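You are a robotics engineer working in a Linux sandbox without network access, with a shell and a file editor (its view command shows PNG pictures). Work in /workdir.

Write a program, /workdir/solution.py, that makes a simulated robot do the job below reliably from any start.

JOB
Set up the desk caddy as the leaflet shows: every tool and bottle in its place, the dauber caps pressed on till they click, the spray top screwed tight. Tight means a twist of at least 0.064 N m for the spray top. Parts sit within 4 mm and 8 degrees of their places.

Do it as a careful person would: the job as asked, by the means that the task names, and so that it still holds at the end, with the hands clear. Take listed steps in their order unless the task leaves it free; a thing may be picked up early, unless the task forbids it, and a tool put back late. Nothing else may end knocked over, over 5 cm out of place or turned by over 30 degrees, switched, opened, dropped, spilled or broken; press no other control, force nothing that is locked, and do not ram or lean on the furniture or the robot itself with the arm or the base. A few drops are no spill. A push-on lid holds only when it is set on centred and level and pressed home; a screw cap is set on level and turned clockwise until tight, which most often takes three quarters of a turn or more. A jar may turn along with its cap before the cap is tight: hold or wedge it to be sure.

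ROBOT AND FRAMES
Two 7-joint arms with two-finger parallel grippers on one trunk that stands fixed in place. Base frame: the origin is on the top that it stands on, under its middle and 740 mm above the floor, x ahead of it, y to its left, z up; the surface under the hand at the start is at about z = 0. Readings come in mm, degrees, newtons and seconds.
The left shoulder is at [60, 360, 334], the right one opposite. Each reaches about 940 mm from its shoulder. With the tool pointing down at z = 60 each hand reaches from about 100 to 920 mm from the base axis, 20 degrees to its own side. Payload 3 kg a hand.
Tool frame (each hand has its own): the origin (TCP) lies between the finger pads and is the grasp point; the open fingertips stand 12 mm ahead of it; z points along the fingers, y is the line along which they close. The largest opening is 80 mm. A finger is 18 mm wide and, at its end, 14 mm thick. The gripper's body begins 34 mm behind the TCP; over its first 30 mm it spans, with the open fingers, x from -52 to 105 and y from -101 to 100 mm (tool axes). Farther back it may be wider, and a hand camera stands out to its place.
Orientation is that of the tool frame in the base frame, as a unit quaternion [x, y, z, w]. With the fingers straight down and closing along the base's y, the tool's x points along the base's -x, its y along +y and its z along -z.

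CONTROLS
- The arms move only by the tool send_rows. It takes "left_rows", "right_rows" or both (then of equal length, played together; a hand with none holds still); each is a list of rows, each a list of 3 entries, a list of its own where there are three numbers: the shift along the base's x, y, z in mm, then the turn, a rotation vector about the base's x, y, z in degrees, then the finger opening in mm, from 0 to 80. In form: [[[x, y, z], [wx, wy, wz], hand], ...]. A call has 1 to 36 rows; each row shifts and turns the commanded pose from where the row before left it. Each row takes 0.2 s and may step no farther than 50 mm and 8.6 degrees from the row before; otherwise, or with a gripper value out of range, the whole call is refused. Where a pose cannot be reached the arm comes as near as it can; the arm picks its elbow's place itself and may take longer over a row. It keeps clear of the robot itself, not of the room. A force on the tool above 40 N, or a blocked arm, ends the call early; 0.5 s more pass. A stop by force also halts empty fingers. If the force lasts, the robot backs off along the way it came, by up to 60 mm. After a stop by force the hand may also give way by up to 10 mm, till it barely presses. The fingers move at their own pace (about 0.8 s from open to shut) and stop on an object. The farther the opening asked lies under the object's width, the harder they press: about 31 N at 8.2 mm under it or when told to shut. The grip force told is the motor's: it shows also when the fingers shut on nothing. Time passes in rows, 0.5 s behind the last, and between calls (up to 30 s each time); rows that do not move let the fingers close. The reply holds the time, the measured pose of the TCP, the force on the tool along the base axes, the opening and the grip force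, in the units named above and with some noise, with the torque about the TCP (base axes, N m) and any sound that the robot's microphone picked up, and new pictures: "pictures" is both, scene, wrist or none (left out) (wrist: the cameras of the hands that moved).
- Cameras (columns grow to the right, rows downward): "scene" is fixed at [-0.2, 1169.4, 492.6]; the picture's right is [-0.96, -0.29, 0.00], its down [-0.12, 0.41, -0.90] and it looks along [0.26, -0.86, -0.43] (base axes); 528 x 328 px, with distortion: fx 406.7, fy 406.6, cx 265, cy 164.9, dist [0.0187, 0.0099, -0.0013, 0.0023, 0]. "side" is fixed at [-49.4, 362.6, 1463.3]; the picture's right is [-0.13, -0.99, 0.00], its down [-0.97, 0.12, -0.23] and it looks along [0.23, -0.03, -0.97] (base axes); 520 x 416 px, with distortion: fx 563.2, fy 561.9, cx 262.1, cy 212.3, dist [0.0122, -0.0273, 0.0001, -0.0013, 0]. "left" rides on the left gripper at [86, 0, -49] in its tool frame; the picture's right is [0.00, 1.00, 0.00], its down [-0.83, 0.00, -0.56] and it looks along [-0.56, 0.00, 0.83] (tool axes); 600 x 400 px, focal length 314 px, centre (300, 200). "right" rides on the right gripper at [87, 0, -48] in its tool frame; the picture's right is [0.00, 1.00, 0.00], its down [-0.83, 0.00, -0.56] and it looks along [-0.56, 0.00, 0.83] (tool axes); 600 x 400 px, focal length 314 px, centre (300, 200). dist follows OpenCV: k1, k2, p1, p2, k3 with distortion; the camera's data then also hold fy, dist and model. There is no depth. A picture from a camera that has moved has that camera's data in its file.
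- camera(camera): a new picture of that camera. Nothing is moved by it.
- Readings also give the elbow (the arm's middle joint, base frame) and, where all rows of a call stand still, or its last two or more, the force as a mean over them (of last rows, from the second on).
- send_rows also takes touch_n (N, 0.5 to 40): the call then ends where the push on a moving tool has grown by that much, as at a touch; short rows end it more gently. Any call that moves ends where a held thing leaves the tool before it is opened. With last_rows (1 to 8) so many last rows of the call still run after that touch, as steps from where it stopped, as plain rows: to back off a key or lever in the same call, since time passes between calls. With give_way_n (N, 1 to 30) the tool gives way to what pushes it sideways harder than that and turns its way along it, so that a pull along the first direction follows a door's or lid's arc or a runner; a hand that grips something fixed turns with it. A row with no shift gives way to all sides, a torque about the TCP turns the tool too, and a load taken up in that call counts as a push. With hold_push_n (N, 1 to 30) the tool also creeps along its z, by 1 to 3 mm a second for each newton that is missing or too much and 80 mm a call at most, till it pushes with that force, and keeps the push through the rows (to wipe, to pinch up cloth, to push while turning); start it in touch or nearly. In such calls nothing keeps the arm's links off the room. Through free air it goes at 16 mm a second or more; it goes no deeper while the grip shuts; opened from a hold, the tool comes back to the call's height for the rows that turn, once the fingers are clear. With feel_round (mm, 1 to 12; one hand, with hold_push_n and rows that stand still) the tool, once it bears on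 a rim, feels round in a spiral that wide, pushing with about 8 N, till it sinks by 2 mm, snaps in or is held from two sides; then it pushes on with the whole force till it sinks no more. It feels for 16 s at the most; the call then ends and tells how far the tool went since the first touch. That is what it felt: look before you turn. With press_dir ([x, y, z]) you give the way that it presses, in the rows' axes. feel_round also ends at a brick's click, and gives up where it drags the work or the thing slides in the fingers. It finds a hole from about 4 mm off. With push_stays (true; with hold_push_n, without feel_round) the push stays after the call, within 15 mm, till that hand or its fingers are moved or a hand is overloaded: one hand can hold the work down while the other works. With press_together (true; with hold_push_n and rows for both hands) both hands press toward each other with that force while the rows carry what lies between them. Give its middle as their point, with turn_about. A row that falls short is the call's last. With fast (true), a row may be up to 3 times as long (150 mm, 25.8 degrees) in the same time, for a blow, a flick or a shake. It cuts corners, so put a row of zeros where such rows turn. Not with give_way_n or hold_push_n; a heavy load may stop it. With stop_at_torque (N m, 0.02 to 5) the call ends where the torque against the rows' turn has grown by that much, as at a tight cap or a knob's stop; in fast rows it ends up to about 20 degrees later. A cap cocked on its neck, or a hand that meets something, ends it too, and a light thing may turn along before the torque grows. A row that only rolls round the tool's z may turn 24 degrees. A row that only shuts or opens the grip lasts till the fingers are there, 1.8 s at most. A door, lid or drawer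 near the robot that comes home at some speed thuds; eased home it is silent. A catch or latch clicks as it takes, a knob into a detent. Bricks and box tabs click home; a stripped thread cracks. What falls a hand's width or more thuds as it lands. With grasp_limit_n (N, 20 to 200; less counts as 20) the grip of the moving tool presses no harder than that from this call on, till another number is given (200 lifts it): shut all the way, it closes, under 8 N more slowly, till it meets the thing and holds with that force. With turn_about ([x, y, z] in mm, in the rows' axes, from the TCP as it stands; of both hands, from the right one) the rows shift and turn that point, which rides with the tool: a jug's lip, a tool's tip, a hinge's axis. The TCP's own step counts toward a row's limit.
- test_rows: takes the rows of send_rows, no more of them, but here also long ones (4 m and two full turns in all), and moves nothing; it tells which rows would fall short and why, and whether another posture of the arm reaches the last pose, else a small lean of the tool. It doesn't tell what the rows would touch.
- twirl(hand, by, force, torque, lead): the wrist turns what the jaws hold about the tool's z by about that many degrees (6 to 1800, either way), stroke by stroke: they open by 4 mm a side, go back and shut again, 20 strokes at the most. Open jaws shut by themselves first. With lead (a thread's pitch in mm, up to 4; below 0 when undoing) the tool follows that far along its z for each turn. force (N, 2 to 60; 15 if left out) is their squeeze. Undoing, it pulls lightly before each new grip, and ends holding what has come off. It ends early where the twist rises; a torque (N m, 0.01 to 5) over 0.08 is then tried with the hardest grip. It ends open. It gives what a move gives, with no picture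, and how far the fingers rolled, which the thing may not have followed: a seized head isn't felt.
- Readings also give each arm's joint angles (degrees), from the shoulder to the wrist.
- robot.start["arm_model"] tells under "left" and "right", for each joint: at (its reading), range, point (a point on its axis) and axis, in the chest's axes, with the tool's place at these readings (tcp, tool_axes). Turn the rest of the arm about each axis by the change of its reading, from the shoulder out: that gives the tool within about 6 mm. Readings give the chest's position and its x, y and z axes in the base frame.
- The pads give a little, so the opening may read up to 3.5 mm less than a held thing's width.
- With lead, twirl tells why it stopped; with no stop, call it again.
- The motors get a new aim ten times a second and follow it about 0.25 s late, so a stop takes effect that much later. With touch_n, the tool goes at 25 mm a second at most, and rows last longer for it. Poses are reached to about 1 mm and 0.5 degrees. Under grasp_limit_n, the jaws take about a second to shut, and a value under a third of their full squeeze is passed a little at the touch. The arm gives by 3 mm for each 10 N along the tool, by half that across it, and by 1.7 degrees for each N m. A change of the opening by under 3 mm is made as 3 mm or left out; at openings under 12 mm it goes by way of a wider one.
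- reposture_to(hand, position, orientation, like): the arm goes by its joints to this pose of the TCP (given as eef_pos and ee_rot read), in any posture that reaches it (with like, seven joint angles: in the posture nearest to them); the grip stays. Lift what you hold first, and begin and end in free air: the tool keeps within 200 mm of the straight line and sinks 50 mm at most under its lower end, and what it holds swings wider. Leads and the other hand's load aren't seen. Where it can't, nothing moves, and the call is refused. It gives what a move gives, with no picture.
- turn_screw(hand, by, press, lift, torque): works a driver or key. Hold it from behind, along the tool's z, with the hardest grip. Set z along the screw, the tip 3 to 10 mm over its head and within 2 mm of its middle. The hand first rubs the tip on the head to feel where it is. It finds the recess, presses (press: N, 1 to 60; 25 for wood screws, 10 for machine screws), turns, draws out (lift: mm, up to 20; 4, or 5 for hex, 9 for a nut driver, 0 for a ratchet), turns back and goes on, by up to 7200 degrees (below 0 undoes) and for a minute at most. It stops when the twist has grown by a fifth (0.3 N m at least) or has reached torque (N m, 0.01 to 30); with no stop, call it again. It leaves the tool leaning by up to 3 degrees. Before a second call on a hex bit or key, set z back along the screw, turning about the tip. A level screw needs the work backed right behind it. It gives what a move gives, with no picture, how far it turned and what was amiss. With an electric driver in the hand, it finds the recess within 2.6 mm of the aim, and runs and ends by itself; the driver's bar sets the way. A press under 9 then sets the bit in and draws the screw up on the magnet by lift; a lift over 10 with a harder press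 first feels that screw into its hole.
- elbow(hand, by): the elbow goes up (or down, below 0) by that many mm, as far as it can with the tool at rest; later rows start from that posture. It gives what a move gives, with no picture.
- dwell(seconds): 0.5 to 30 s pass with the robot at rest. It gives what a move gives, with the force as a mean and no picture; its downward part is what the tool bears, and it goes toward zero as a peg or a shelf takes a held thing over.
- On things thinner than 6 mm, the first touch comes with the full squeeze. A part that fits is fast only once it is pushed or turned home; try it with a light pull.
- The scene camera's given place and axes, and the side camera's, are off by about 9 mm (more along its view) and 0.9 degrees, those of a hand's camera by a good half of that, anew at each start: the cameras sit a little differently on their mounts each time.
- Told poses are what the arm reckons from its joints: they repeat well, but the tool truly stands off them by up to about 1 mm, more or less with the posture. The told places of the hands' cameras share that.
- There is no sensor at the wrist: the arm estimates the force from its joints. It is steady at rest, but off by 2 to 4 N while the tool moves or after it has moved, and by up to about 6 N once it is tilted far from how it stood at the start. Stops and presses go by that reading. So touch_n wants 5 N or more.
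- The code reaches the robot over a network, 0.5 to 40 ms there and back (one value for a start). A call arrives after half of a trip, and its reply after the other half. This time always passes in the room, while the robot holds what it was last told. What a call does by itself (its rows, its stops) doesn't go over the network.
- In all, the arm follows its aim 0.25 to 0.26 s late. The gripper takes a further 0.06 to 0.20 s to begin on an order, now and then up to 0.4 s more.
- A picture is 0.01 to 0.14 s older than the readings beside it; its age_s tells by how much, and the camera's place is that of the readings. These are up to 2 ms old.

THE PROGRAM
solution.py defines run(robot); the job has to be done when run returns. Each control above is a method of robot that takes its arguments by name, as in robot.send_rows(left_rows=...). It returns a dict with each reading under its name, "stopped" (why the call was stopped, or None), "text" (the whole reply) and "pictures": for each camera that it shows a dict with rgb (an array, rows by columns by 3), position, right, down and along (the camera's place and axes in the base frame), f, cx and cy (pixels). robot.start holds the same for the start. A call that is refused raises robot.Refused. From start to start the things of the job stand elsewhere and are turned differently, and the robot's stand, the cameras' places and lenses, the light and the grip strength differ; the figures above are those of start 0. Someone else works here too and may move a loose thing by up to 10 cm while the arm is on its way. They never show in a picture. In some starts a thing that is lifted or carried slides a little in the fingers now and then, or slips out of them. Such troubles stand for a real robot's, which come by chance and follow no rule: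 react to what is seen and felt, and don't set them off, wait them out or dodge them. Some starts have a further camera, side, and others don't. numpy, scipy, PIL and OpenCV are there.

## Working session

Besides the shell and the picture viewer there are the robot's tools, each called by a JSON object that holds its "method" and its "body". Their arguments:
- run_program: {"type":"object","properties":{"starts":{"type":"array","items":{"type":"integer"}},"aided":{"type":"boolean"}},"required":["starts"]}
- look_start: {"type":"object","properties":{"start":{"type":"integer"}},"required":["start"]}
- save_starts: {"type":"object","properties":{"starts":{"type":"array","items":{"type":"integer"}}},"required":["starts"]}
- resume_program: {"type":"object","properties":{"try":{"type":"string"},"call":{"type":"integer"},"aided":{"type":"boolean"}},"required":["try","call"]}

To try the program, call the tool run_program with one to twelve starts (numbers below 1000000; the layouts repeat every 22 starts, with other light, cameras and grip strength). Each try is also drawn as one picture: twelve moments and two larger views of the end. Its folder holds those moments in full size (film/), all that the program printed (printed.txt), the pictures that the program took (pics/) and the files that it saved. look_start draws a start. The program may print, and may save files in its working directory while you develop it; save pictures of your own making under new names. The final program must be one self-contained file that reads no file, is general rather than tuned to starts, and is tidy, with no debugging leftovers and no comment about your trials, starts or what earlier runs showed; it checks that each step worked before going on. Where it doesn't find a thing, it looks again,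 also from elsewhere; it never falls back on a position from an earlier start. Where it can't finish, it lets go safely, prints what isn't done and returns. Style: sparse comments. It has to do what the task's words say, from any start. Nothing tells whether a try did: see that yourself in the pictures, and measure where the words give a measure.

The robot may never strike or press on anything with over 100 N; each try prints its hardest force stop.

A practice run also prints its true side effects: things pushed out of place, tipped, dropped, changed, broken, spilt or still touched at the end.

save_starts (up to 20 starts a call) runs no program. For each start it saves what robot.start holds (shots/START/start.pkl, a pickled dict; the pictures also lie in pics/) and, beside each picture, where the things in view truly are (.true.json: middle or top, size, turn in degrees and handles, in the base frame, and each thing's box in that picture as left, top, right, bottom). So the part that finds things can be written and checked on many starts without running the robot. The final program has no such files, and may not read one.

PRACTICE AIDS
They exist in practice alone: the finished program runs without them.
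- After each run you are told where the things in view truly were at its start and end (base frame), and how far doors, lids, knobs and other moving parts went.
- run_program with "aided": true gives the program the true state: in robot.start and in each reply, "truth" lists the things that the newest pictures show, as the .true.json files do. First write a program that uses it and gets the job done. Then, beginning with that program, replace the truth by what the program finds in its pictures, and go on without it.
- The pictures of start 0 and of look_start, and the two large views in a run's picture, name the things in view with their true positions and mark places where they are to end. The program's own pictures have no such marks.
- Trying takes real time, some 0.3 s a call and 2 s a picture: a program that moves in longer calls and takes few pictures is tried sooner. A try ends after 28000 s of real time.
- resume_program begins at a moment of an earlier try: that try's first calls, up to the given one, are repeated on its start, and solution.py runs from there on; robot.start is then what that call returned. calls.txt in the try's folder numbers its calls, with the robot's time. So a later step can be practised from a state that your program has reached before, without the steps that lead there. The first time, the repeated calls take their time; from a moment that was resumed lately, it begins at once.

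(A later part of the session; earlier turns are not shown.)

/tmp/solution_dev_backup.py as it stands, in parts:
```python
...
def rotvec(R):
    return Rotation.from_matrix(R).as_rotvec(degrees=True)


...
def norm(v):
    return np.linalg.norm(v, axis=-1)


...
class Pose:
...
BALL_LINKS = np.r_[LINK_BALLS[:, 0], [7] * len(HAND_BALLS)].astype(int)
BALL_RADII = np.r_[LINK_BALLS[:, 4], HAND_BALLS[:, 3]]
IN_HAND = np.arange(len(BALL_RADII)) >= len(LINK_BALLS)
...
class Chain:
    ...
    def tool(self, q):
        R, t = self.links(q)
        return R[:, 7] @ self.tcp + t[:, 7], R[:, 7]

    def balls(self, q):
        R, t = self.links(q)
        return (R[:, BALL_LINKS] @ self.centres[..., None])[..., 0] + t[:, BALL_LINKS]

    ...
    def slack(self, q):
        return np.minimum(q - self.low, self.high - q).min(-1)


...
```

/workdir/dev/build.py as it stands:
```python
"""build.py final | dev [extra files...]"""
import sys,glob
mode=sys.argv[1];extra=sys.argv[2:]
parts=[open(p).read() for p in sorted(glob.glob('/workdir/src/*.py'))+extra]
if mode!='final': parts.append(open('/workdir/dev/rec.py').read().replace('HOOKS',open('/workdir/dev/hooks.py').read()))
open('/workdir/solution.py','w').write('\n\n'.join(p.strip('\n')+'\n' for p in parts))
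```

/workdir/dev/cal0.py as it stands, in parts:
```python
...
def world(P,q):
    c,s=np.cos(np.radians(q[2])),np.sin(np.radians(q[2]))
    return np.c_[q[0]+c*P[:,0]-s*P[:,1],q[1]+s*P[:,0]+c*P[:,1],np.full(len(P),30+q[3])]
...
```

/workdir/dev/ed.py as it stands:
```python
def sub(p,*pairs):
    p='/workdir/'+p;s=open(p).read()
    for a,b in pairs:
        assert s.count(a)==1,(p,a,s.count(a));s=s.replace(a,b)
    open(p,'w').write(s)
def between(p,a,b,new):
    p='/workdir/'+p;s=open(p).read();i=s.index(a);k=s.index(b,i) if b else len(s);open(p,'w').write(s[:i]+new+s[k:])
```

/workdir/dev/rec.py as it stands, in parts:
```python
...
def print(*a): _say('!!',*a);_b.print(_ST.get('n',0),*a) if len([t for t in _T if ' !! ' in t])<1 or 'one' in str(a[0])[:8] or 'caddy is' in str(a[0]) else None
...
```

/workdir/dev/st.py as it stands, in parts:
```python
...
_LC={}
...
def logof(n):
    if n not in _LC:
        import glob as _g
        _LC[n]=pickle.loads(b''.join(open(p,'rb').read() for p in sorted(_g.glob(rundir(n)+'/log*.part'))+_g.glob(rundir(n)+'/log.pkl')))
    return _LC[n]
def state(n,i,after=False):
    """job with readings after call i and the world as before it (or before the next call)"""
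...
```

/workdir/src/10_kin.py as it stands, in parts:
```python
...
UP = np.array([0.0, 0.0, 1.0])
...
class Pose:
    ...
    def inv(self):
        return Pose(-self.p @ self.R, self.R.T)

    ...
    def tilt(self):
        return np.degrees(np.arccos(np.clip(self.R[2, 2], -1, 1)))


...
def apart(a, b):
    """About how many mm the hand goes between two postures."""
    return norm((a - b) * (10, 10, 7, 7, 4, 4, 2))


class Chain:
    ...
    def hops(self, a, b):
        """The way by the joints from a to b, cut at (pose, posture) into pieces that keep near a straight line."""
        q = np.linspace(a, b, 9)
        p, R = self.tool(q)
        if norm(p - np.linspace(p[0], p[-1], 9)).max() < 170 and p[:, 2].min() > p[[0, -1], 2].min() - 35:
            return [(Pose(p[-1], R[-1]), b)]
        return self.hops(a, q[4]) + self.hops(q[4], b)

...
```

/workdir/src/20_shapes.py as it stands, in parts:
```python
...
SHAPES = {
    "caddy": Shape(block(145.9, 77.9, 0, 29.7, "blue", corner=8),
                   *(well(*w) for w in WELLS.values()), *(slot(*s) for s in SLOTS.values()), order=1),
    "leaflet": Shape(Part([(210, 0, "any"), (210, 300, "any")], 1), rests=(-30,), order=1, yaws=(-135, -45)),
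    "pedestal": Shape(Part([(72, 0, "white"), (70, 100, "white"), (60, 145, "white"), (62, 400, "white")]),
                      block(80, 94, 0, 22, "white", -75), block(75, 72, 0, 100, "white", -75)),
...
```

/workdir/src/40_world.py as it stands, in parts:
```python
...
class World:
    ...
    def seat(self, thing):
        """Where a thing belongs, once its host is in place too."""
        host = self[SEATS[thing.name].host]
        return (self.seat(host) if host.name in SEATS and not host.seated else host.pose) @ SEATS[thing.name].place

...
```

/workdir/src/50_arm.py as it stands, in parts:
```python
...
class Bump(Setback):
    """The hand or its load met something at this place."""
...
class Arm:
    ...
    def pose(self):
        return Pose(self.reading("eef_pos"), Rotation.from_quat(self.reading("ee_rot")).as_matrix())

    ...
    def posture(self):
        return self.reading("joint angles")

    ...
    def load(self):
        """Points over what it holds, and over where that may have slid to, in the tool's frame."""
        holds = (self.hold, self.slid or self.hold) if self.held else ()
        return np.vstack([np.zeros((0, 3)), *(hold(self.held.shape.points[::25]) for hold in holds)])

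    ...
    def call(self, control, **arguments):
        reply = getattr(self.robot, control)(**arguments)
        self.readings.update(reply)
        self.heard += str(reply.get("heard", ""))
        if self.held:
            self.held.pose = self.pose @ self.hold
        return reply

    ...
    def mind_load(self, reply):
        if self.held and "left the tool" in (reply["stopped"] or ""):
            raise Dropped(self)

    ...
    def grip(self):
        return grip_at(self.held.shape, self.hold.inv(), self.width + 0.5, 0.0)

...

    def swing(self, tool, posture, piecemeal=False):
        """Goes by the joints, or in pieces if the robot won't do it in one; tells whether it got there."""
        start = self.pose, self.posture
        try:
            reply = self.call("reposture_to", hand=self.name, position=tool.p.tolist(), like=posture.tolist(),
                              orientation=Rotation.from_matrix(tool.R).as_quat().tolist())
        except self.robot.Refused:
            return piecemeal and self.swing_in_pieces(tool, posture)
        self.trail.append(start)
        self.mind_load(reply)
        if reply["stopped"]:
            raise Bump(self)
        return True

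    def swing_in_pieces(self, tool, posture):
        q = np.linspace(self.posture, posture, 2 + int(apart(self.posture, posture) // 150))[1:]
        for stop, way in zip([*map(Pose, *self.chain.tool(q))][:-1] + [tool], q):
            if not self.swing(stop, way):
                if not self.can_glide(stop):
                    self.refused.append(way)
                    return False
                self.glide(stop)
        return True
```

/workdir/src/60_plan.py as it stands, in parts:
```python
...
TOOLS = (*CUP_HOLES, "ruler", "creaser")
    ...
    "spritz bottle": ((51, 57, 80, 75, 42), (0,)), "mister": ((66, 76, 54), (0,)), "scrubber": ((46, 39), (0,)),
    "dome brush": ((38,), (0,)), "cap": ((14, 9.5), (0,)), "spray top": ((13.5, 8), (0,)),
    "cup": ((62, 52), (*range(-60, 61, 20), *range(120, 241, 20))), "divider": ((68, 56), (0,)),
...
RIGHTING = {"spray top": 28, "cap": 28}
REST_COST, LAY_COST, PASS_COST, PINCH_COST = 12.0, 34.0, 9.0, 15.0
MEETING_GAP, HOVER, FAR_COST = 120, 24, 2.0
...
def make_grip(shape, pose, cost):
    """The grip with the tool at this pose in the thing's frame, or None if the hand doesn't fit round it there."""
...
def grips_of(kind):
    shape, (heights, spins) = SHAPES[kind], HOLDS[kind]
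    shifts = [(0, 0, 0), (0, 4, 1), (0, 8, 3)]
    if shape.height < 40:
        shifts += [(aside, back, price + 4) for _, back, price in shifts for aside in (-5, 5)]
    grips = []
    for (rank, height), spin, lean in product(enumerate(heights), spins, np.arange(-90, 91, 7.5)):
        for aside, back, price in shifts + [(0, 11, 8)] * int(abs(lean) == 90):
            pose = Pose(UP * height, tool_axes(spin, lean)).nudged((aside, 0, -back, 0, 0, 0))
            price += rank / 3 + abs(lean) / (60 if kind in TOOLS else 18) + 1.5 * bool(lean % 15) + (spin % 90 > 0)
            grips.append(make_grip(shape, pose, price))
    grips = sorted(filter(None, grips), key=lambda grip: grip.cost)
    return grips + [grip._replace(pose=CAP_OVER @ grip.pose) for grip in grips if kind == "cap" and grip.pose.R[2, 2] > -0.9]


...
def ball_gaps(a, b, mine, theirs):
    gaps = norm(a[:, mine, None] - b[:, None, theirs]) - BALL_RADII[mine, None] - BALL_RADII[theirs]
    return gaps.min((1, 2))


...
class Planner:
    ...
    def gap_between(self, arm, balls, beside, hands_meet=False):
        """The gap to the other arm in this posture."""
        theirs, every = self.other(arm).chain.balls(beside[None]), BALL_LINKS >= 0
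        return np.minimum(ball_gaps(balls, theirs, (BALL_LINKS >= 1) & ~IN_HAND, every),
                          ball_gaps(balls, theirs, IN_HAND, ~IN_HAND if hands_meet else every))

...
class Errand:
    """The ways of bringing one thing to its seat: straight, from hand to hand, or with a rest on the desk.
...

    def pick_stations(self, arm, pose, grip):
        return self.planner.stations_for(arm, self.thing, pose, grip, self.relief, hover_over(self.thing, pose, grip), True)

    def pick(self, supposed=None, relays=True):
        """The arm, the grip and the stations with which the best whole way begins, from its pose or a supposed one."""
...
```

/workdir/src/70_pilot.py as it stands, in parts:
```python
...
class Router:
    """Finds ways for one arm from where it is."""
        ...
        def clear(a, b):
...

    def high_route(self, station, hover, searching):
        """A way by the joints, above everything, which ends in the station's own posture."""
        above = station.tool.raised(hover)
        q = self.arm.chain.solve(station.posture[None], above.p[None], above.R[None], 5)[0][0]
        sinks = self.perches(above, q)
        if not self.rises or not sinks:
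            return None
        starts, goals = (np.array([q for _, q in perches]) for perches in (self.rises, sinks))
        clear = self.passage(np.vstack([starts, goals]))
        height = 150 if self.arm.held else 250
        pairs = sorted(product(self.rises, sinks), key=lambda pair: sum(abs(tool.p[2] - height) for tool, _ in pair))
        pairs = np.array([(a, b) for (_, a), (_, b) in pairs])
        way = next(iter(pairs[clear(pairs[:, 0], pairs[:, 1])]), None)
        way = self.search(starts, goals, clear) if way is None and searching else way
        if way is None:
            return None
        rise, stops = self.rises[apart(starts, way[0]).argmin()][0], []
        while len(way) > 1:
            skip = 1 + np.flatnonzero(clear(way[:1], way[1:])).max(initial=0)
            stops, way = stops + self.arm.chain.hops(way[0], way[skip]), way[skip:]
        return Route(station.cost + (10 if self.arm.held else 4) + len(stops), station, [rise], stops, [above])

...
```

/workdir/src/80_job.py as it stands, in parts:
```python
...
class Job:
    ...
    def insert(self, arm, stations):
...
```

View /workdir/view/a.png

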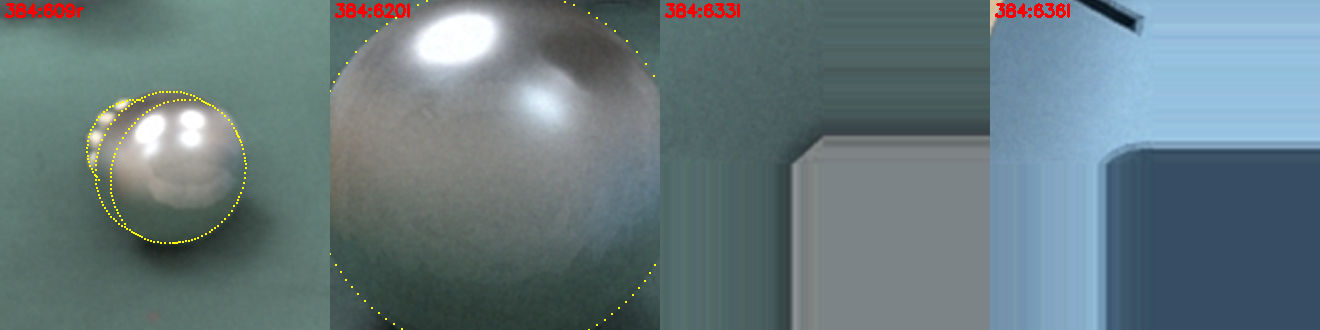

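```bash
cd /workdir; sed -n '/^LINK_BALLS/,$p' src/10_kin.py | cut -c1-150; cat > dev/t_rep.py <<'EOF'
import sys; sys.path.insert(0,'/workdir/dev')
from st import *
import st
out=[]
for d in sorted(glob.glob('/workdir/runs/043*')):
    n=d.split('/')[-1];L=logof(n);prev=dict(L[0]);T=[l.split() for l in open(d+'/calls.txt')]
    for i,r in enumerate(L[1:],1):
        name,k=r['call']
        if name=='reposture_to':
            h=k['hand'];o='left' if h=='right' else 'right'
            out.append(dict(run=n,i=i,h=h,q0=np.array(prev[h+'_joint angles']),like=np.array(k['like']),other=np.array(prev[o+'_joint angles']),refused='refused' in r,
              q1=None if 'refused' in r else np.array(r[h+'_joint angles']),dt=None if 'refused' in r else r['clock']-prev['clock'],text=r.get('text','')[-300:],keys=[a for a in r if a not in prev],stopped=r.get('stopped'),held=r['world']['arms'][h][2] if r['world'] else None,lastname=L[i-1].get('call',('',))[0]))
        if 'clock' in r: prev.update({a:b for a,b in r.items() if a.startswith(('left','right','clock'))})
    st._LC.clear()
pickle.dump(out,open('/workdir/dev/rep.pkl','wb'));print(len(out),sum(o['refused'] for o in out))
from collections import Counter
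print(Counter(tuple(o['keys']) for o in out).most_common(6));print(out[30]['text'])
EOF
OMP_NUM_THREADS=1 python dev/t_rep.py
```

```text
LINK_BALLS = np.array([
    (0, 0, 0, -304, 80), (0, -85, 0, -290, 85), (0, 0, 0, -260, 80), (0, 0, 0, -216, 77), (1, 0, 0, -140, 56),
    (1, 0, -35, -70, 54), (1, 0, -68, 0, 65), (2, 0, 68, 0, 65), (2, 0, 35, 70, 62), (2, 0, 0, 140, 60),
    (3, 0, 0, 215, 58), (3, 40, 30, 275, 56), (3, 82, 55, 316, 58), (4, 82, -55, 316, 58),
    (4, 35, -30, 365, 56), (4, 0, 0, 420, 58), (5, 0, 0, 475, 56), (5, 0, 50, 535, 42), (5, 0, 80, 590, 34),
    (5, 0, 85, 645, 36), (5, 0, 78, 700, 52), (6, 0, 0, 700, 54), (6, -50, 0, 690, 48), (6, -88, 0, 680, 48),
    (7, -88, 0, 745, 46), (7, -88, 0, 780, 46)], float)
# centre in the tool's frame, radius
HAND_BALLS = np.array([(0, 0, -10, 28), (0, 70, -70, 40), (0, -70, -70, 40), (0, 25, -70, 40), (0, -25, -70, 40),
                       (90, 0, -66, 28), (50, 0, -80, 24), (-35, 0, -64, 24)], float)
BALL_LINKS = np.r_[LINK_BALLS[:, 0], [7] * len(HAND_BALLS)].astype(int)
BALL_RADII = np.r_[LINK_BALLS[:, 4], HAND_BALLS[:, 3]]
IN_HAND = np.arange(len(BALL_RADII)) >= len(LINK_BALLS)
STRETCHED = 28
# first guesses for a posture: the elbow's swivel and the forearm's roll
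SEEDS = [(0, 0), (55, -70), (-55, 70), (55, 140), (-55, -140), (90, 0), (-90, 0), (90, -140), (-90, 140)]


def apart(a, b):
    """About how many mm the hand goes between two postures."""
    return norm((a - b) * (10, 10, 7, 7, 4, 4, 2))


class Chain:
    """Kinematics of one arm; every method takes a batch of postures."""

    def __init__(self, model, chest):
        point, axis = np.array(model["point"], float), unit(np.array(model["axis"], float))
        tcp = np.array(model["tcp"], float)
        for j, angle in enumerate(model["at"]):
            R, c = turn(axis[j], -angle), point[j].copy()
            point[j:], axis[j:], tcp = (point[j:] - c) @ R.T + c, axis[j:] @ R.T, R @ (tcp - c) + c
        self.point, self.axis, self.tcp = point + chest, np.round(axis), tcp + chest
        self.low, self.high = np.array(model["range"], float).T
        self.low[3] = max(self.low[3], STRETCHED)
        self.shoulder = self.point[0]
        self.centres = np.vstack([LINK_BALLS[:, 1:4] + self.shoulder, HAND_BALLS[:, :3] + self.tcp])

    def links(self, q):
        R, t = [np.tile(np.eye(3), (len(q), 1, 1))], [np.zeros((len(q), 3))]
        for j in range(7):
            pivot = R[-1] @ self.point[j] + t[-1]
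            R.append(R[-1] @ turn(self.axis[j], q[:, j]))
            t.append(pivot - R[-1] @ self.point[j])
        return np.stack(R, 1), np.stack(t, 1)

    def tool(self, q):
        R, t = self.links(q)
        return R[:, 7] @ self.tcp + t[:, 7], R[:, 7]

    def balls(self, q):
        R, t = self.links(q)
        return (R[:, BALL_LINKS] @ self.centres[..., None])[..., 0] + t[:, BALL_LINKS]

    def solve(self, q, p, R, rounds):
        """Least-motion steps to the poses, as the robot's own controller makes them."""
        for _ in range(rounds):
            Rs, ts = self.links(q)
            tcp = Rs[:, 7] @ self.tcp + ts[:, 7]
            axes = np.einsum("nkij,kj->nki", Rs[:, :7], self.axis)
            pivots = np.einsum("nkij,kj->nki", Rs[:, :7], self.point) + ts[:, :7]
            J = np.concatenate([np.cross(axes, tcp[:, None] - pivots) / 1000, axes], 2)
            miss = np.c_[(p - tcp) / 1000, np.radians(rotvec(R @ Rs[:, 7].transpose(0, 2, 1)))]
            gain = np.linalg.solve(J.transpose(0, 2, 1) @ J + 2e-4 * np.eye(6), miss[..., None])
            step = np.degrees(J @ gain)[..., 0]
            q = np.clip(q + step / np.maximum(1, abs(step).max(1) / 20)[:, None], self.low, self.high)
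        tcp, axes = self.tool(q)
        return q, (norm(p - tcp) < 1.5) & (norm(rotvec(R @ axes.transpose(0, 2, 1))) < 0.7)

    def postures(self, p, R):
        """Several postures for each pose, shaped (poses, seeds, 7), and which of them reach it."""
        swivel, flip = np.tile(SEEDS, (len(p), 1)).T
        p, R, sense = np.repeat(p, len(SEEDS), 0), np.repeat(R, len(SEEDS), 0), self.axis[0, 2]
        wrist = p - 150 * R[:, :, 2] - self.shoulder
        bearing = np.degrees(np.arctan2(wrist[:, 1], wrist[:, 0]))
        far, flipped = np.clip((norm(wrist) - 300) / 500, 0, 1), flip != 0
        q = np.c_[sense * bearing - 0.8 * swivel, -15 + 70 * far + 25 * flipped, swivel, 160 - 100 * far - 8 * flipped,
                  flip, (35 + 35 * far) * ~flipped, 0 * far]
        roll = sense * twist(self.tool(q)[1].transpose(0, 2, 1) @ R)
        middle = (self.low[6] + self.high[6]) / 2
        q[:, 6] = middle + wrap(roll - middle)
        q, ok = self.solve(q, p, R, 16)
        return q.reshape(-1, len(SEEDS), 7), ok.reshape(-1, len(SEEDS))

    def hops(self, a, b):
        """The way by the joints from a to b, cut at (pose, posture) into pieces that keep near a straight line."""
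        q = np.linspace(a, b, 9)
        p, R = self.tool(q)
        if norm(p - np.linspace(p[0], p[-1], 9)).max() < 170 and p[:, 2].min() > p[[0, -1], 2].min() - 35:
            return [(Pose(p[-1], R[-1]), b)]
        return self.hops(a, q[4]) + self.hops(q[4], b)

    def slack(self, q):
        """Degrees to the nearest joint's end. The elbow folds less far with the forearm rolled to the side."""
        fold = self.high[3] - 9 * np.exp(-((abs(q[..., 4]) - 110) / 40) ** 2) - q[..., 3]
        return np.minimum(np.minimum(q - self.low, self.high - q).min(-1), fold)
1380 42
[(('call', 'world'), 1121), (('stops so far', 'call', 'world'), 134), (('hardest press of base, trunk or arm so far', 'stops so far', 'call', 'world'), 81), (('call', 'refused', 'world'), 42), (('the left wrist leant on something, up to 75 N', 'hardest press of base, trunk or arm so far', 'stops so far', 'stopped (left hand)', 'call', 'world'), 1), (('the left wrist leant on something, up to 38 N', 'hardest press of base, trunk or arm so far', 'stops so far', 'stopped (left hand)', 'call', 'world'), 1)]
[1.3, 0.3, -3.0]
right_wrist_torque: [-0.07, -0.02, 0.1]
right_width: 3.1
right_finger_force: 29.0
right_joint angles: [45.7, 23.1, 18.3, 122.6, -12.1, 36.5, -107.2]
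right_elbow: [177.9, -202.1, 594.1]
chest position: [-0.1, 0.1, 333.9]
chest axes: [[1.0, 0.0, 0.0], [0.0, 1.0, 0.0], [0.0, 0.0, 1.0]]
```

```bash
cd /workdir; cat > dev/t_rep2.py <<'EOF'
import sys; sys.path.insert(0,'/workdir/dev')
from st import *
O=pickle.load(open('/workdir/dev/rep.pkl','rb'));j=state('043_start384',795);A={a.name:a for a in j.arms}
from scipy.optimize import nnls
G=[o for o in O if not o['refused'] and not o['stopped']]
for o in O:
    a=A[o['h']];q=np.linspace(o['q0'],o['like'] if o['refused'] or o['stopped'] else o['q1'],25);p,R=a.chain.tool(q);b=a.chain.balls(q)
    o['dq']=abs(q[-1]-q[0]);o['len']=norm(np.diff(p,axis=0)).sum();o['rot']=norm(rotvec(R[1:]@R[:-1].transpose(0,2,1))).sum()
    o['own']=ball_gaps(b,b,BALL_LINKS>=5,BALL_LINKS<=2).min();o['q6']=q[:,5].min();o['slack']=a.chain.slack(q).min()
    o['oth']=j.planner.gap_between(a,b,o['other']).min();o['dev']=norm(p-np.linspace(p[0],p[-1],25)).max();o['sink']=p[[0,-1],2].min()-p[:,2].min()
    o['h35']=ball_gaps(b,b,IN_HAND,(BALL_LINKS>=3)&(BALL_LINKS<=5)).min();o['tilt']=np.degrees(np.arccos(-R[:,2,2])).max()
    o['miss']=0 if o['q1'] is None else abs(o['q1']-o['like']).max()
X=np.array([[o['dq'].max(),o['len'],o['rot']] for o in G]);dt=np.array([o['dt'] for o in G])
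import matplotlib; matplotlib.use('Agg')
EOF
sed -i '$d' dev/t_rep2.py; cat >> dev/t_rep2.py <<'EOF'
S=[o for o in G if o['lastname']=='reposture_to']
x=np.array([o['dq'].max() for o in S]);y=np.array([o['dt'] for o in S])
for lo in range(0,300,25):
    k=(x>=lo)&(x<lo+25)
    if k.sum(): print(lo,k.sum(),np.percentile(y[k],[0,10,50,90,100]).round(1))
print('miss',np.percentile([o['miss'] for o in G],[50,90,99,100]).round(1))
f=lambda o:f"{o['run'][-3:]}:{o['i']} dt{o['dt'] and round(o['dt'],1)} dq{o['dq'].max():.0f} len{o['len']:.0f} own{o['own']:.0f} h35:{o['h35']:.0f} q6:{o['q6']:.0f} sl{o['slack']:.0f} oth{o['oth']:.0f} dev{o['dev']:.0f} sink{o['sink']:.0f} tilt{o['tilt']:.0f} {o['held']}"
for o in O:
    if o['stopped']: print('STOP',f(o))
for o in [o for o in O if o['refused']][:42:2]: print('REF',f(o))
EOF
OMP_NUM_THREADS=1 python dev/t_rep2.py
```

```text
0 149 [0.8 1.  1.2 1.3 2. ]
25 136 [1.3 1.4 1.9 2.7 2.9]
50 153 [1.9 2.2 2.6 3.1 3.7]
75 96 [2.4 2.6 2.9 3.5 4.1]
100 27 [3.1 3.2 3.6 4.1 5. ]
125 9 [3.7 3.7 3.8 4.2 4.7]
150 4 [4.4 4.4 4.5 4.6 4.6]
175 1 [5.9 5.9 5.9 5.9 5.9]
200 2 [6.9 6.9 7.  7.1 7.1]
250 1 [6.8 6.8 6.8 6.8 6.8]
miss [ 1.3  5.9 15.6 56.8]
STOP 384:796 dt3.5 dq196 len563 own72 h35:53 q6:5 sl7 oth425 dev107 sink0 tilt61 mop brush
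STOP 384:799 dt1.7 dq109 len530 own169 h35:71 q6:72 sl41 oth434 dev77 sink0 tiltnan mop brush
REF 376:705 dtNone dq61 len472 own38 h35:59 q6:-5 sl4 oth304 dev74 sink0 tilt73 None
REF 376:721 dtNone dq99 len455 own38 h35:62 q6:-4 sl2 oth317 dev111 sink0 tilt70 mop brush
REF 376:831 dtNone dq66 len296 own111 h35:53 q6:-25 sl7 oth457 dev63 sink0 tilt36 ruler
REF 378:935 dtNone dq115 len254 own124 h35:59 q6:-26 sl7 oth495 dev84 sink2 tilt22 mop brush
REF 378:1070 dtNone dq86 len350 own101 h35:53 q6:-19 sl11 oth495 dev70 sink1 tilt51 ruler
REF 382:172 dtNone dq12 len89 own254 h35:55 q6:48 sl29 oth31 dev4 sink0 tilt18 None
REF 382:178 dtNone dq17 len146 own257 h35:53 q6:82 sl19 oth89 dev5 sink0 tilt52 None
REF 382:211 dtNone dq49 len403 own58 h35:55 q6:94 sl9 oth58 dev62 sink0 tilt47 None
REF 382:407 dtNone dq91 len356 own232 h35:61 q6:53 sl27 oth51 dev50 sink0 tilt59 None
REF 383:542 dtNone dq79 len225 own99 h35:59 q6:-23 sl10 oth451 dev83 sink0 tilt35 cup
REF 384:736 dtNone dq119 len150 own142 h35:53 q6:-24 sl9 oth473 dev46 sink0 tilt39 glue pen
REF 385:660 dtNone dq199 len513 own90 h35:53 q6:-25 sl4 oth461 dev169 sink1 tilt33 creaser
REF 386:712 dtNone dq122 len254 own85 h35:53 q6:-24 sl6 oth453 dev85 sink6 tilt25 ruler
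REF 387:190 dtNone dq19 len117 own168 h35:72 q6:71 sl33 oth73 dev4 sink0 tilt0 None
REF 387:196 dtNone dq37 len117 own169 h35:67 q6:71 sl41 oth52 dev4 sink0 tilt1 None
REF 387:659 dtNone dq76 len359 own69 h35:53 q6:24 sl2 oth433 dev115 sink0 tilt38 None
REF 389:670 dtNone dq110 len407 own44 h35:57 q6:-28 sl5 oth294 dev100 sink0 tilt71 mop brush
REF 392:76 dtNone dq107 len667 own44 h35:53 q6:-30 sl3 oth330 dev170 sink2 tilt45 spray top
REF 392:761 dtNone dq151 len397 own148 h35:55 q6:33 sl28 oth129 dev99 sink8 tilt60 mop brush
REF 393:380 dtNone dq75 len335 own98 h35:61 q6:-20 sl13 oth474 dev71 sink0 tilt42 spray top
REF 393:668 dtNone dq119 len141 own196 h35:53 q6:39 sl22 oth53 dev38 sink0 tilt87 None/workdir/dev/t_rep2.py:11: RuntimeWarning: invalid value encountered in arccos
  o['h35']=ball_gaps(b,b,IN_HAND,(BALL_LINKS>=3)&(BALL_LINKS<=5)).min();o['tilt']=np.degrees(np.arccos(-R[:,2,2])).max()
```

```bash
cd /workdir; sed -i '/^for lo in range/,$d' dev/t_rep2.py; cat >> dev/t_rep2.py <<'EOF'
f=lambda o:f"{o['run'][-3:]}:{o['i']} dt{o['dt'] and round(o['dt'],1)} dq{o['dq'].round().astype(int).tolist()} len{o['len']:.0f} own{o['own']:.0f} q6:{o['q6']:.0f} sl{o['slack']:.0f} oth{o['oth']:.0f} dev{o['dev']:.0f} sink{o['sink']:.0f} tilt{o['tilt']:.0f} {o['held']}"
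from scipy.optimize import least_squares
D=np.array([np.r_[o['dq'],o['len'],o['rot']] for o in S])
m=lambda x,D:x[0]+((D*abs(x[1:]))**12).sum(1)**(1/12)
r=least_squares(lambda x:m(x,D)-y,np.r_[.7,[.02]*7,.003,.01],loss='soft_l1',f_scale=.05);print(r.x.round(4))
res=y-m(r.x,D);print(np.percentile(res,[0,1,10,50,90,97,99,100]).round(2))
for k in np.argsort(-res)[:14]: print('%.1f'%res[k],f(S[k]))
EOF
OMP_NUM_THREADS=1 python dev/t_rep2.py 2>/dev/null
```

```text
[0.7 0.  0.  0.  0.  0.  0.  0.  0.  0. ]
[-1.2 -0.5 -0.1 -0.   0.6  0.8  0.8  1.5]
1.5 386:617 dt5.0 dq[53, 25, 45, 22, 69, 77, 115] len300 own171 q6:52 sl40 oth395 dev63 sink33 tilt67 mop brush
1.3 376:837 dt3.7 dq[49, 16, 22, 0, 55, 32, 67] len356 own119 q6:6 sl16 oth385 dev54 sink0 tilt39 ruler
1.0 384:942 dt7.1 dq[22, 7, 23, 25, 156, 53, 224] len619 own118 q6:38 sl11 oth469 dev128 sink0 tilt66 ruler
1.0 392:823 dt4.1 dq[19, 68, 84, 51, 10, 12, 44] len603 own214 q6:71 sl29 oth85 dev92 sink2 tilt21 creaser
0.9 385:613 dt6.9 dq[38, 15, 4, 19, 3, 91, 221] len375 own211 q6:14 sl20 oth40 dev51 sink0 tilt60 mop brush
0.9 393:379 dt2.5 dq[22, 10, 4, 2, 26, 16, 37] len208 own165 q6:34 sl37 oth444 dev16 sink0 tilt41 spray top
0.8 386:561 dt2.9 dq[45, 18, 0, 14, 19, 13, 22] len451 own196 q6:84 sl55 oth429 dev50 sink0 tilt46 None
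0.8 392:866 dt2.5 dq[4, 6, 5, 6, 14, 16, 41] len64 own152 q6:-26 sl7 oth517 dev6 sink0 tilt36 ruler
0.8 393:101 dt2.8 dq[23, 6, 32, 1, 9, 15, 54] len105 own173 q6:65 sl43 oth490 dev8 sink0 tilt39 divider
0.8 387:22 dt2.7 dq[41, 36, 1, 36, 13, 24, 28] len312 own162 q6:68 sl37 oth439 dev30 sink0 tilt28 None
0.8 386:22 dt2.7 dq[41, 36, 1, 36, 13, 24, 27] len313 own162 q6:68 sl37 oth439 dev30 sink0 tilt28 None
0.8 383:22 dt2.7 dq[41, 36, 1, 36, 13, 24, 28] len312 own162 q6:68 sl37 oth439 dev30 sink0 tilt28 None
0.8 376:278 dt2.9 dq[9, 18, 47, 1, 11, 10, 2] len480 own165 q6:52 sl39 oth315 dev61 sink12 tilt18 None
0.8 389:754 dt4.0 dq[88, 20, 12, 9, 17, 1, 58] len651 own169 q6:71 sl41 oth437 dev111 sink0 tilt19 None
```

```bash
cd /workdir; cat > dev/t_rep3.py <<'EOF'
import sys; sys.path.insert(0,'/workdir/dev')
from st import *
import st
O=pickle.load(open('/workdir/dev/rep.pkl','rb'))
rows=[];last=None
for o in O:
    if o['held'] in TOOLS:
        if o['run']!=last: st._LC.clear();last=o['run']
        w=logof(o['run'])[o['i']]['world']['arms'][o['h']];hold=Pose(*w[3])
        if 'j' not in dir(): j=state(o['run'],5);A={a.name:a for a in j.arms}
        a=A[o['h']];q=np.linspace(o['q0'],o['like'],25);p,R=a.chain.tool(q);b=a.chain.balls(q)
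        P=hold(SHAPES[o['held']].points[::40])@R.transpose(0,2,1)+p[:,None]
        k=BALL_LINKS<=5
        g=(norm(P[:,:,None]-b[:,None,k])-BALL_RADII[k]).min()
        rows.append((g,o['run'][-3:],o['i'],o['held'],'REF' if o['refused'] else 'STOP' if o['stopped'] else 'ok dt%.1f'%o['dt'],int(abs(q[-1]-q[0]).max()),int(q[:,5].min()),int(a.chain.slack(q).min()),int(ball_gaps(b,b,BALL_LINKS>=5,BALL_LINKS<=2).min())))
rows.sort();print(len(rows))
for r in rows[:12]: print('%.0f'%r[0],*r[1:])
print()
for r in rows:
    if r[4]=='STOP' or (r[1],r[2]) in (('386',617),('376',837),('384',942)): print('%.0f'%r[0],*r[1:])
EOF
OMP_NUM_THREADS=1 python dev/t_rep3.py
```

```text
179
62 378 935 mop brush REF 114 -26 6 124
62 378 936 mop brush ok dt1.3 22 -26 6 124
78 376 721 mop brush REF 99 -4 2 38
78 376 722 mop brush REF 14 -4 2 38
79 378 1070 ruler REF 86 -19 10 100
79 378 1071 ruler ok dt1.2 21 -19 10 100
98 384 791 mop brush REF 69 -19 0 53
98 384 792 mop brush ok dt1.1 17 -19 0 53
117 387 692 ruler ok dt3.4 113 17 1 74
122 376 831 ruler REF 66 -25 6 110
122 376 832 ruler ok dt1.0 13 -25 6 110
123 387 579 mop brush ok dt3.5 89 5 21 194

135 386 617 mop brush ok dt5.0 115 51 40 171
147 384 796 mop brush STOP 195 4 7 72
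157 384 799 mop brush STOP 109 71 40 168
159 384 942 ruler ok dt7.1 224 37 11 118
161 376 837 ruler ok dt3.7 66 6 16 118
```

```bash
cd /workdir; for r in runs/04[03]_start*; do awk -v r=${r: -3} '/ take dome/{printf "%s %s %s %s %s %s |", r,$6,$7,$8,$NF,""} / (insert|put_down) dome/{printf " %s %s %s", $3,$7,$8} /!! dome/{printf " !!%s", $7} END{print ""}' $r/trace.txt; done | cut -c1-230; awk '$1>=735 && $1<=800' runs/043_start378/trace.txt | sed -E 's/ +/ /g' | cut -c1-130 | awk '!/find/ || $NF>0.33' | head -40
```

```text
354 right s41 b45 t0  | insert s40 b45
355 right s38 b0 t0  | insert s39 b0
357 right s38 b0 t0  | insert s39 b0
358 right s42 b15 t0  | insert s42 b15
359 left s38 b0 t0  | insert s39 b0

366 left s38 b0 t0  | insert s40 b0
368 right s38 b0 t0  | !!isn't368 right s38 b0 t0  | insert s38 b0
372 left s41 b45 t0  | insert s41 b45
373 right s38 b0 t0  | insert s39 b0
374 left s40 b60 t0  | insert s40 b60
375 left s40 b60 t0  | insert s39 b60
376 right s41 b45 t0  | insert s41 b45
378 right s38 b0 t0  | put_down [160. 40.378 right s42 b15 t0  | insert s42 b15 !!slipped378 right s42 b15 t0  | !!isn't378 right s42 b15 t0  | !!isn't378 left s41 b45 t72  | insert s41 b45
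382 left s42 b15 t0  | insert s43 b15
383 right s42 b15 t0  | insert s42 b15
384 right s38 b30 t0  | put_down [220. -20. !!slipped384 left s41 b45 t72  | !!slipped !!dome !!dome !!dome
385 right s38 b0 t0  | insert s39 b0 !!won't insert s39 b-0
386 right s38 b0 t0  | insert s38 b0
387 right s38 b0 t0  | insert s38 b0
389 right s38 b0 t0  | !!slipped389 right s38 b0 t0  | insert s39 b0
391 left s41 b45 t0  | insert s41 b45
392 left s41 b45 t0  | insert s41 b45
393 left s41 b-30 t0  | insert s40 b-30
735 t1109 bear [276.4 209.5 88. ] F[-3. 0. 17.] Tz0.11
736 t1110 bear [276.5 209.8 87.9] F[-3. -2. 18.] Tz0.11
739 t1114 sight spray top [1.6 4.1 0. ] 0.0 0.65
739 t1114 screw (True, array([ 0.01, -0.02, -0.02, -0.02, -0. , 0.02, 0.05, 0.07, 0.1 ]))
739 t1114 take dome brush right s42 b15 y0 c4.8 at [161.1 39.3 0. ] y-0.0 t0
741 t1123 travel right [160. 42. 77.] c0.0 q[127, 22, -48, 142, 26, 42, -18]
742 t1124 sight dome brush [1.6 0.1 0. ] 0.0 0.46
744 t1127 feel False left [0.2 0.2 0.7] F[ 1. 0. -1.]
746 t1130 hold [-0. 0. 0.1] [-0. 0.1 -0. ] like 0.87 own w 50.0 suspect [-0.7 -0.5 1.8]
746 t1130 insert dome brush right s42 b15 y75 c3.0
748 t1132 odd {'heard': 'thud'}
748 t1132 !! dome brush: it slipped out of the right hand
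750 t1139 seek dome brush
752 t1144 travel right [189. 48. 187.] c0.4 q[130, 8, -67, 137, 34, 65, 30]
755 t1151 travel right [337. -47. 152.] c2.8 q[75, 39, -52, 124, 65, 112, 12]
756 t1152 find dome brush [270.8 287.4 46.9] y32.4 t72 0.37
759 t1164 travel right [327. 237. 235.] c3.1 q[76, 38, -17, 76, 14, 87, -172]
760 t1164 find dome brush [377. -97.6 0. ] y-0.0 t0 0.53
760 t1164 find dome brush [ 390.3 -145. 16.9] y-155.3 t72 0.36
760 t1164 find dome brush [487.7 -54.6 36.9] y-125.3 t72 0.36
760 t1164 seek [377. -97.6 0. ] y-0.0 t0
760 t1164 take dome brush right s42 b15 y0 c4.8 at [377. -97.6 0. ] y-0.0 t0
762 t1176 travel right [377. -97. 77.] c0.0 q[95, 20, -48, 146, 8, 32, -50]
763 t1177 sight dome brush [-1.5 -0.5 0. ] -0.0 0.13
763 t1177 sight dome brush [-1.5 -0.5 0. ] -0.0 0.13
763 t1177 !! dome brush: it isn't where it was
764 t1179 seek dome brush
766 t1185 travel right [351. -75. 191.] c6.5 q[109, -14, -58, 150, -51, 52, -50]
769 t1191 travel right [268. 12. 177.] c9.5 q[124, 16, -42, 138, -50, 70, -34]
770 t1192 sight dome brush [-0.5 -0.9 0. ] 0.0 0.20
770 t1192 find dome brush [ 377.6 -108.2 0. ] y-0.0 t0 0.34
770 t1192 find dome brush [ 388.5 -133.9 16.9] y-157.8 t72 0.38
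770 t1192 sight dome brush [-0.5 -0.9 0. ] 0.0 0.20
770 t1192 seek [376.5 -98.5 0. ] y-0.0 t0
770 t1192 take dome brush right s42 b15 y0 c4.8 at [376.5 -98.5 0. ] y-0.0 t0
772 t1200 travel right [377. -98. 77.] c0.0 q[88, 17, -42, 147, 2, 32, -46]
773 t1201 sight dome brush [-0.8 -0.8 0. ] 0.0 0.15
773 t1201 sight dome brush [-0.8 -0.8 0. ] 0.0 0.15
773 t1201 !! dome brush: it isn't where it was
774 t1203 seek dome brush
```

```bash
cd /workdir; cat > /tmp/e3.py <<'EOF'
import sys; sys.path.insert(0,'dev')
from ed import *
between('src/10_kin.py','    def hops(self, a, b):','    def slack(self, q):','')
sub('src/70_pilot.py',
('self.arm.chain.hops(way[0], way[skip])','self.hops(way[0], way[skip])'),
('''    def high_route(self''','''    def hops(self, a, b):
        """The way by the joints from a to b, cut at (pose, posture) into pieces that keep near a straight line.

        Where the arm is cramped they are short, so that the robot doesn't choose a way of its own."""
        chain, q = self.arm.chain, np.linspace(a, b, 9)
        (p, R), balls = chain.tool(q), chain.balls(q)
        straight = norm(p - np.linspace(p[0], p[-1], 9)).max() < 170 and p[:, 2].min() > p[[0, -1], 2].min() - 30
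        cramped = (chain.slack(q).min() < 12 or ball_gaps(balls, balls, BALL_LINKS >= 5, BALL_LINKS <= 2).min() < 80
                   or self.planner.gap_between(self.arm, balls, self.beside).min() < 90)
        if straight and not (cramped and apart(a, b) > 260):
            return [(Pose(p[-1], R[-1]), b)]
        return self.hops(a, q[4]) + self.hops(q[4], b)

    def high_route(self'''),
('+ len(stops), station','+ turns, station'),
('rise, stops = self.rises[apart(starts, way[0]).argmin()][0], []','rise, stops, turns = self.rises[apart(starts, way[0]).argmin()][0], [], 0'),
('stops, way = stops + self.hops(way[0], way[skip]), way[skip:]','stops, way, turns = stops + self.hops(way[0], way[skip]), way[skip:], turns + 1.3'))
between('src/50_arm.py','    def swing(self, tool','    def swing_in_pieces','''    def reposture(self, tool, posture):
        """The reply, or None if the robot finds no way."""
        with suppress(self.robot.Refused):
            return self.call("reposture_to", hand=self.name, position=tool.p.tolist(), like=posture.tolist(),
                             orientation=Rotation.from_matrix(tool.R).as_quat().tolist())

    def swing(self, tool, posture, piecemeal=False):
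        """Goes by the joints, or in pieces if the robot won't do it in one; tells whether it got there."""
        start = self.pose, self.posture
        reply = self.reposture(tool, posture)
        if not reply:
            return piecemeal and self.swing_in_pieces(tool, posture)
        self.trail.append(start)
        self.mind_load(reply)
        if reply["stopped"]:
            bump = Bump(self)
            self.reposture(*start)
            raise bump
        return True

''')
sub('src/60_plan.py',
('"dome brush": ((38,), (0,))','"dome brush": ((38, 32), (0,))'),
('''REST_COST, LAY''','''# the dome is a ball that squirts out unless the pads have this, its middle, well between them
BELLY = UP * 31
REST_COST, LAY'''),
('''            grips.append(make_grip(shape, pose, price))
''','''            if kind == "dome brush":
                price += 1.5 * np.maximum(0, abs(pose.inv()(BELLY)) - (5, 0, 7)).sum()
            grips.append(make_grip(shape, pose, price))
'''),
('''    def pick_stations(self, arm, pose, grip):
''','''    def pick_stations(self, arm, pose, grip):
        if self.thing.kind == "dome brush" and pose.tilt() > 20 and norm(grip.pose.p - BELLY) > 3:
            return []
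'''))
EOF
python /tmp/e3.py; grep -n "hops" src/*.py dev/*.py | cut -c1-100; python dev/build.py dev
OMP_NUM_THREADS=1 timeout 500 python - <<'EOF'
import sys,time; sys.path.insert(0,'dev')
from st import *
j=state('043_start384',609,True);t=j.world['dome brush'];print(t.pose.tilt())
e=Errand(j.planner,t,j.world.seat(t));p=e.pick();print(p.cost,p.arm.name,p.grip.pose.p.round(1),p.grip.pose.R[:,2].round(2))
print([(round(g.cost,1),g.pose.p.round().tolist()) for g in grips_of('dome brush')[:14]])
j=state('043_start378',739,True);t=j.world['dome brush']
e=Errand(j.planner,t,j.world.seat(t));p=e.pick();print(p.cost,p.arm.name,p.grip.pose.p.round(1),p.grip.pose.R[:,2].round(2))
O=pickle.load(open('/workdir/dev/rep.pkl','rb'));n=0
R={a.name:Router(j.planner,a,80) for a in j.arms}
for o in O[::5]:
    r=R[o['h']];r.beside=o['other'];n+=len(r.hops(o['q0'],o['like']))
print(n,len(O[::5]))
EOF
```

```text
src/70_pilot.py:126:    def hops(self, a, b):
src/70_pilot.py:137:        return self.hops(a, q[4]) + self.hops(q[4], b)
src/70_pilot.py:158:            stops, way, turns = stops + self.hops(way[0], way[skip]), way[skip:]
72.0
15.877736297429196 right [ 0.  0. 32.] [-0.7  0.  -0.7]
[(np.float64(0.0), [0.0, 0.0, 38.0]), (np.float64(0.3), [0.0, 0.0, 32.0]), (np.float64(0.8), [0.0, 0.0, 38.0]), (np.float64(0.8), [0.0, 0.0, 38.0]), (np.float64(1.2), [0.0, 0.0, 32.0]), (np.float64(1.2), [0.0, 0.0, 32.0]), (np.float64(1.3), [0.0, 0.0, 36.0]), (np.float64(1.7), [0.0, 0.0, 38.0]), (np.float64(1.7), [0.0, 0.0, 38.0]), (np.float64(1.9), [0.0, 0.0, 38.0]), (np.float64(1.9), [0.0, 0.0, 38.0]), (np.float64(2.0), [0.0, 0.0, 32.0]), (np.float64(2.0), [0.0, 0.0, 32.0]), (np.float64(2.2), [-1.0, 0.0, 36.0])]
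5.7910712898307715 right [ 0.  0. 38.] [ 0.  0. -1.]
426 276
```

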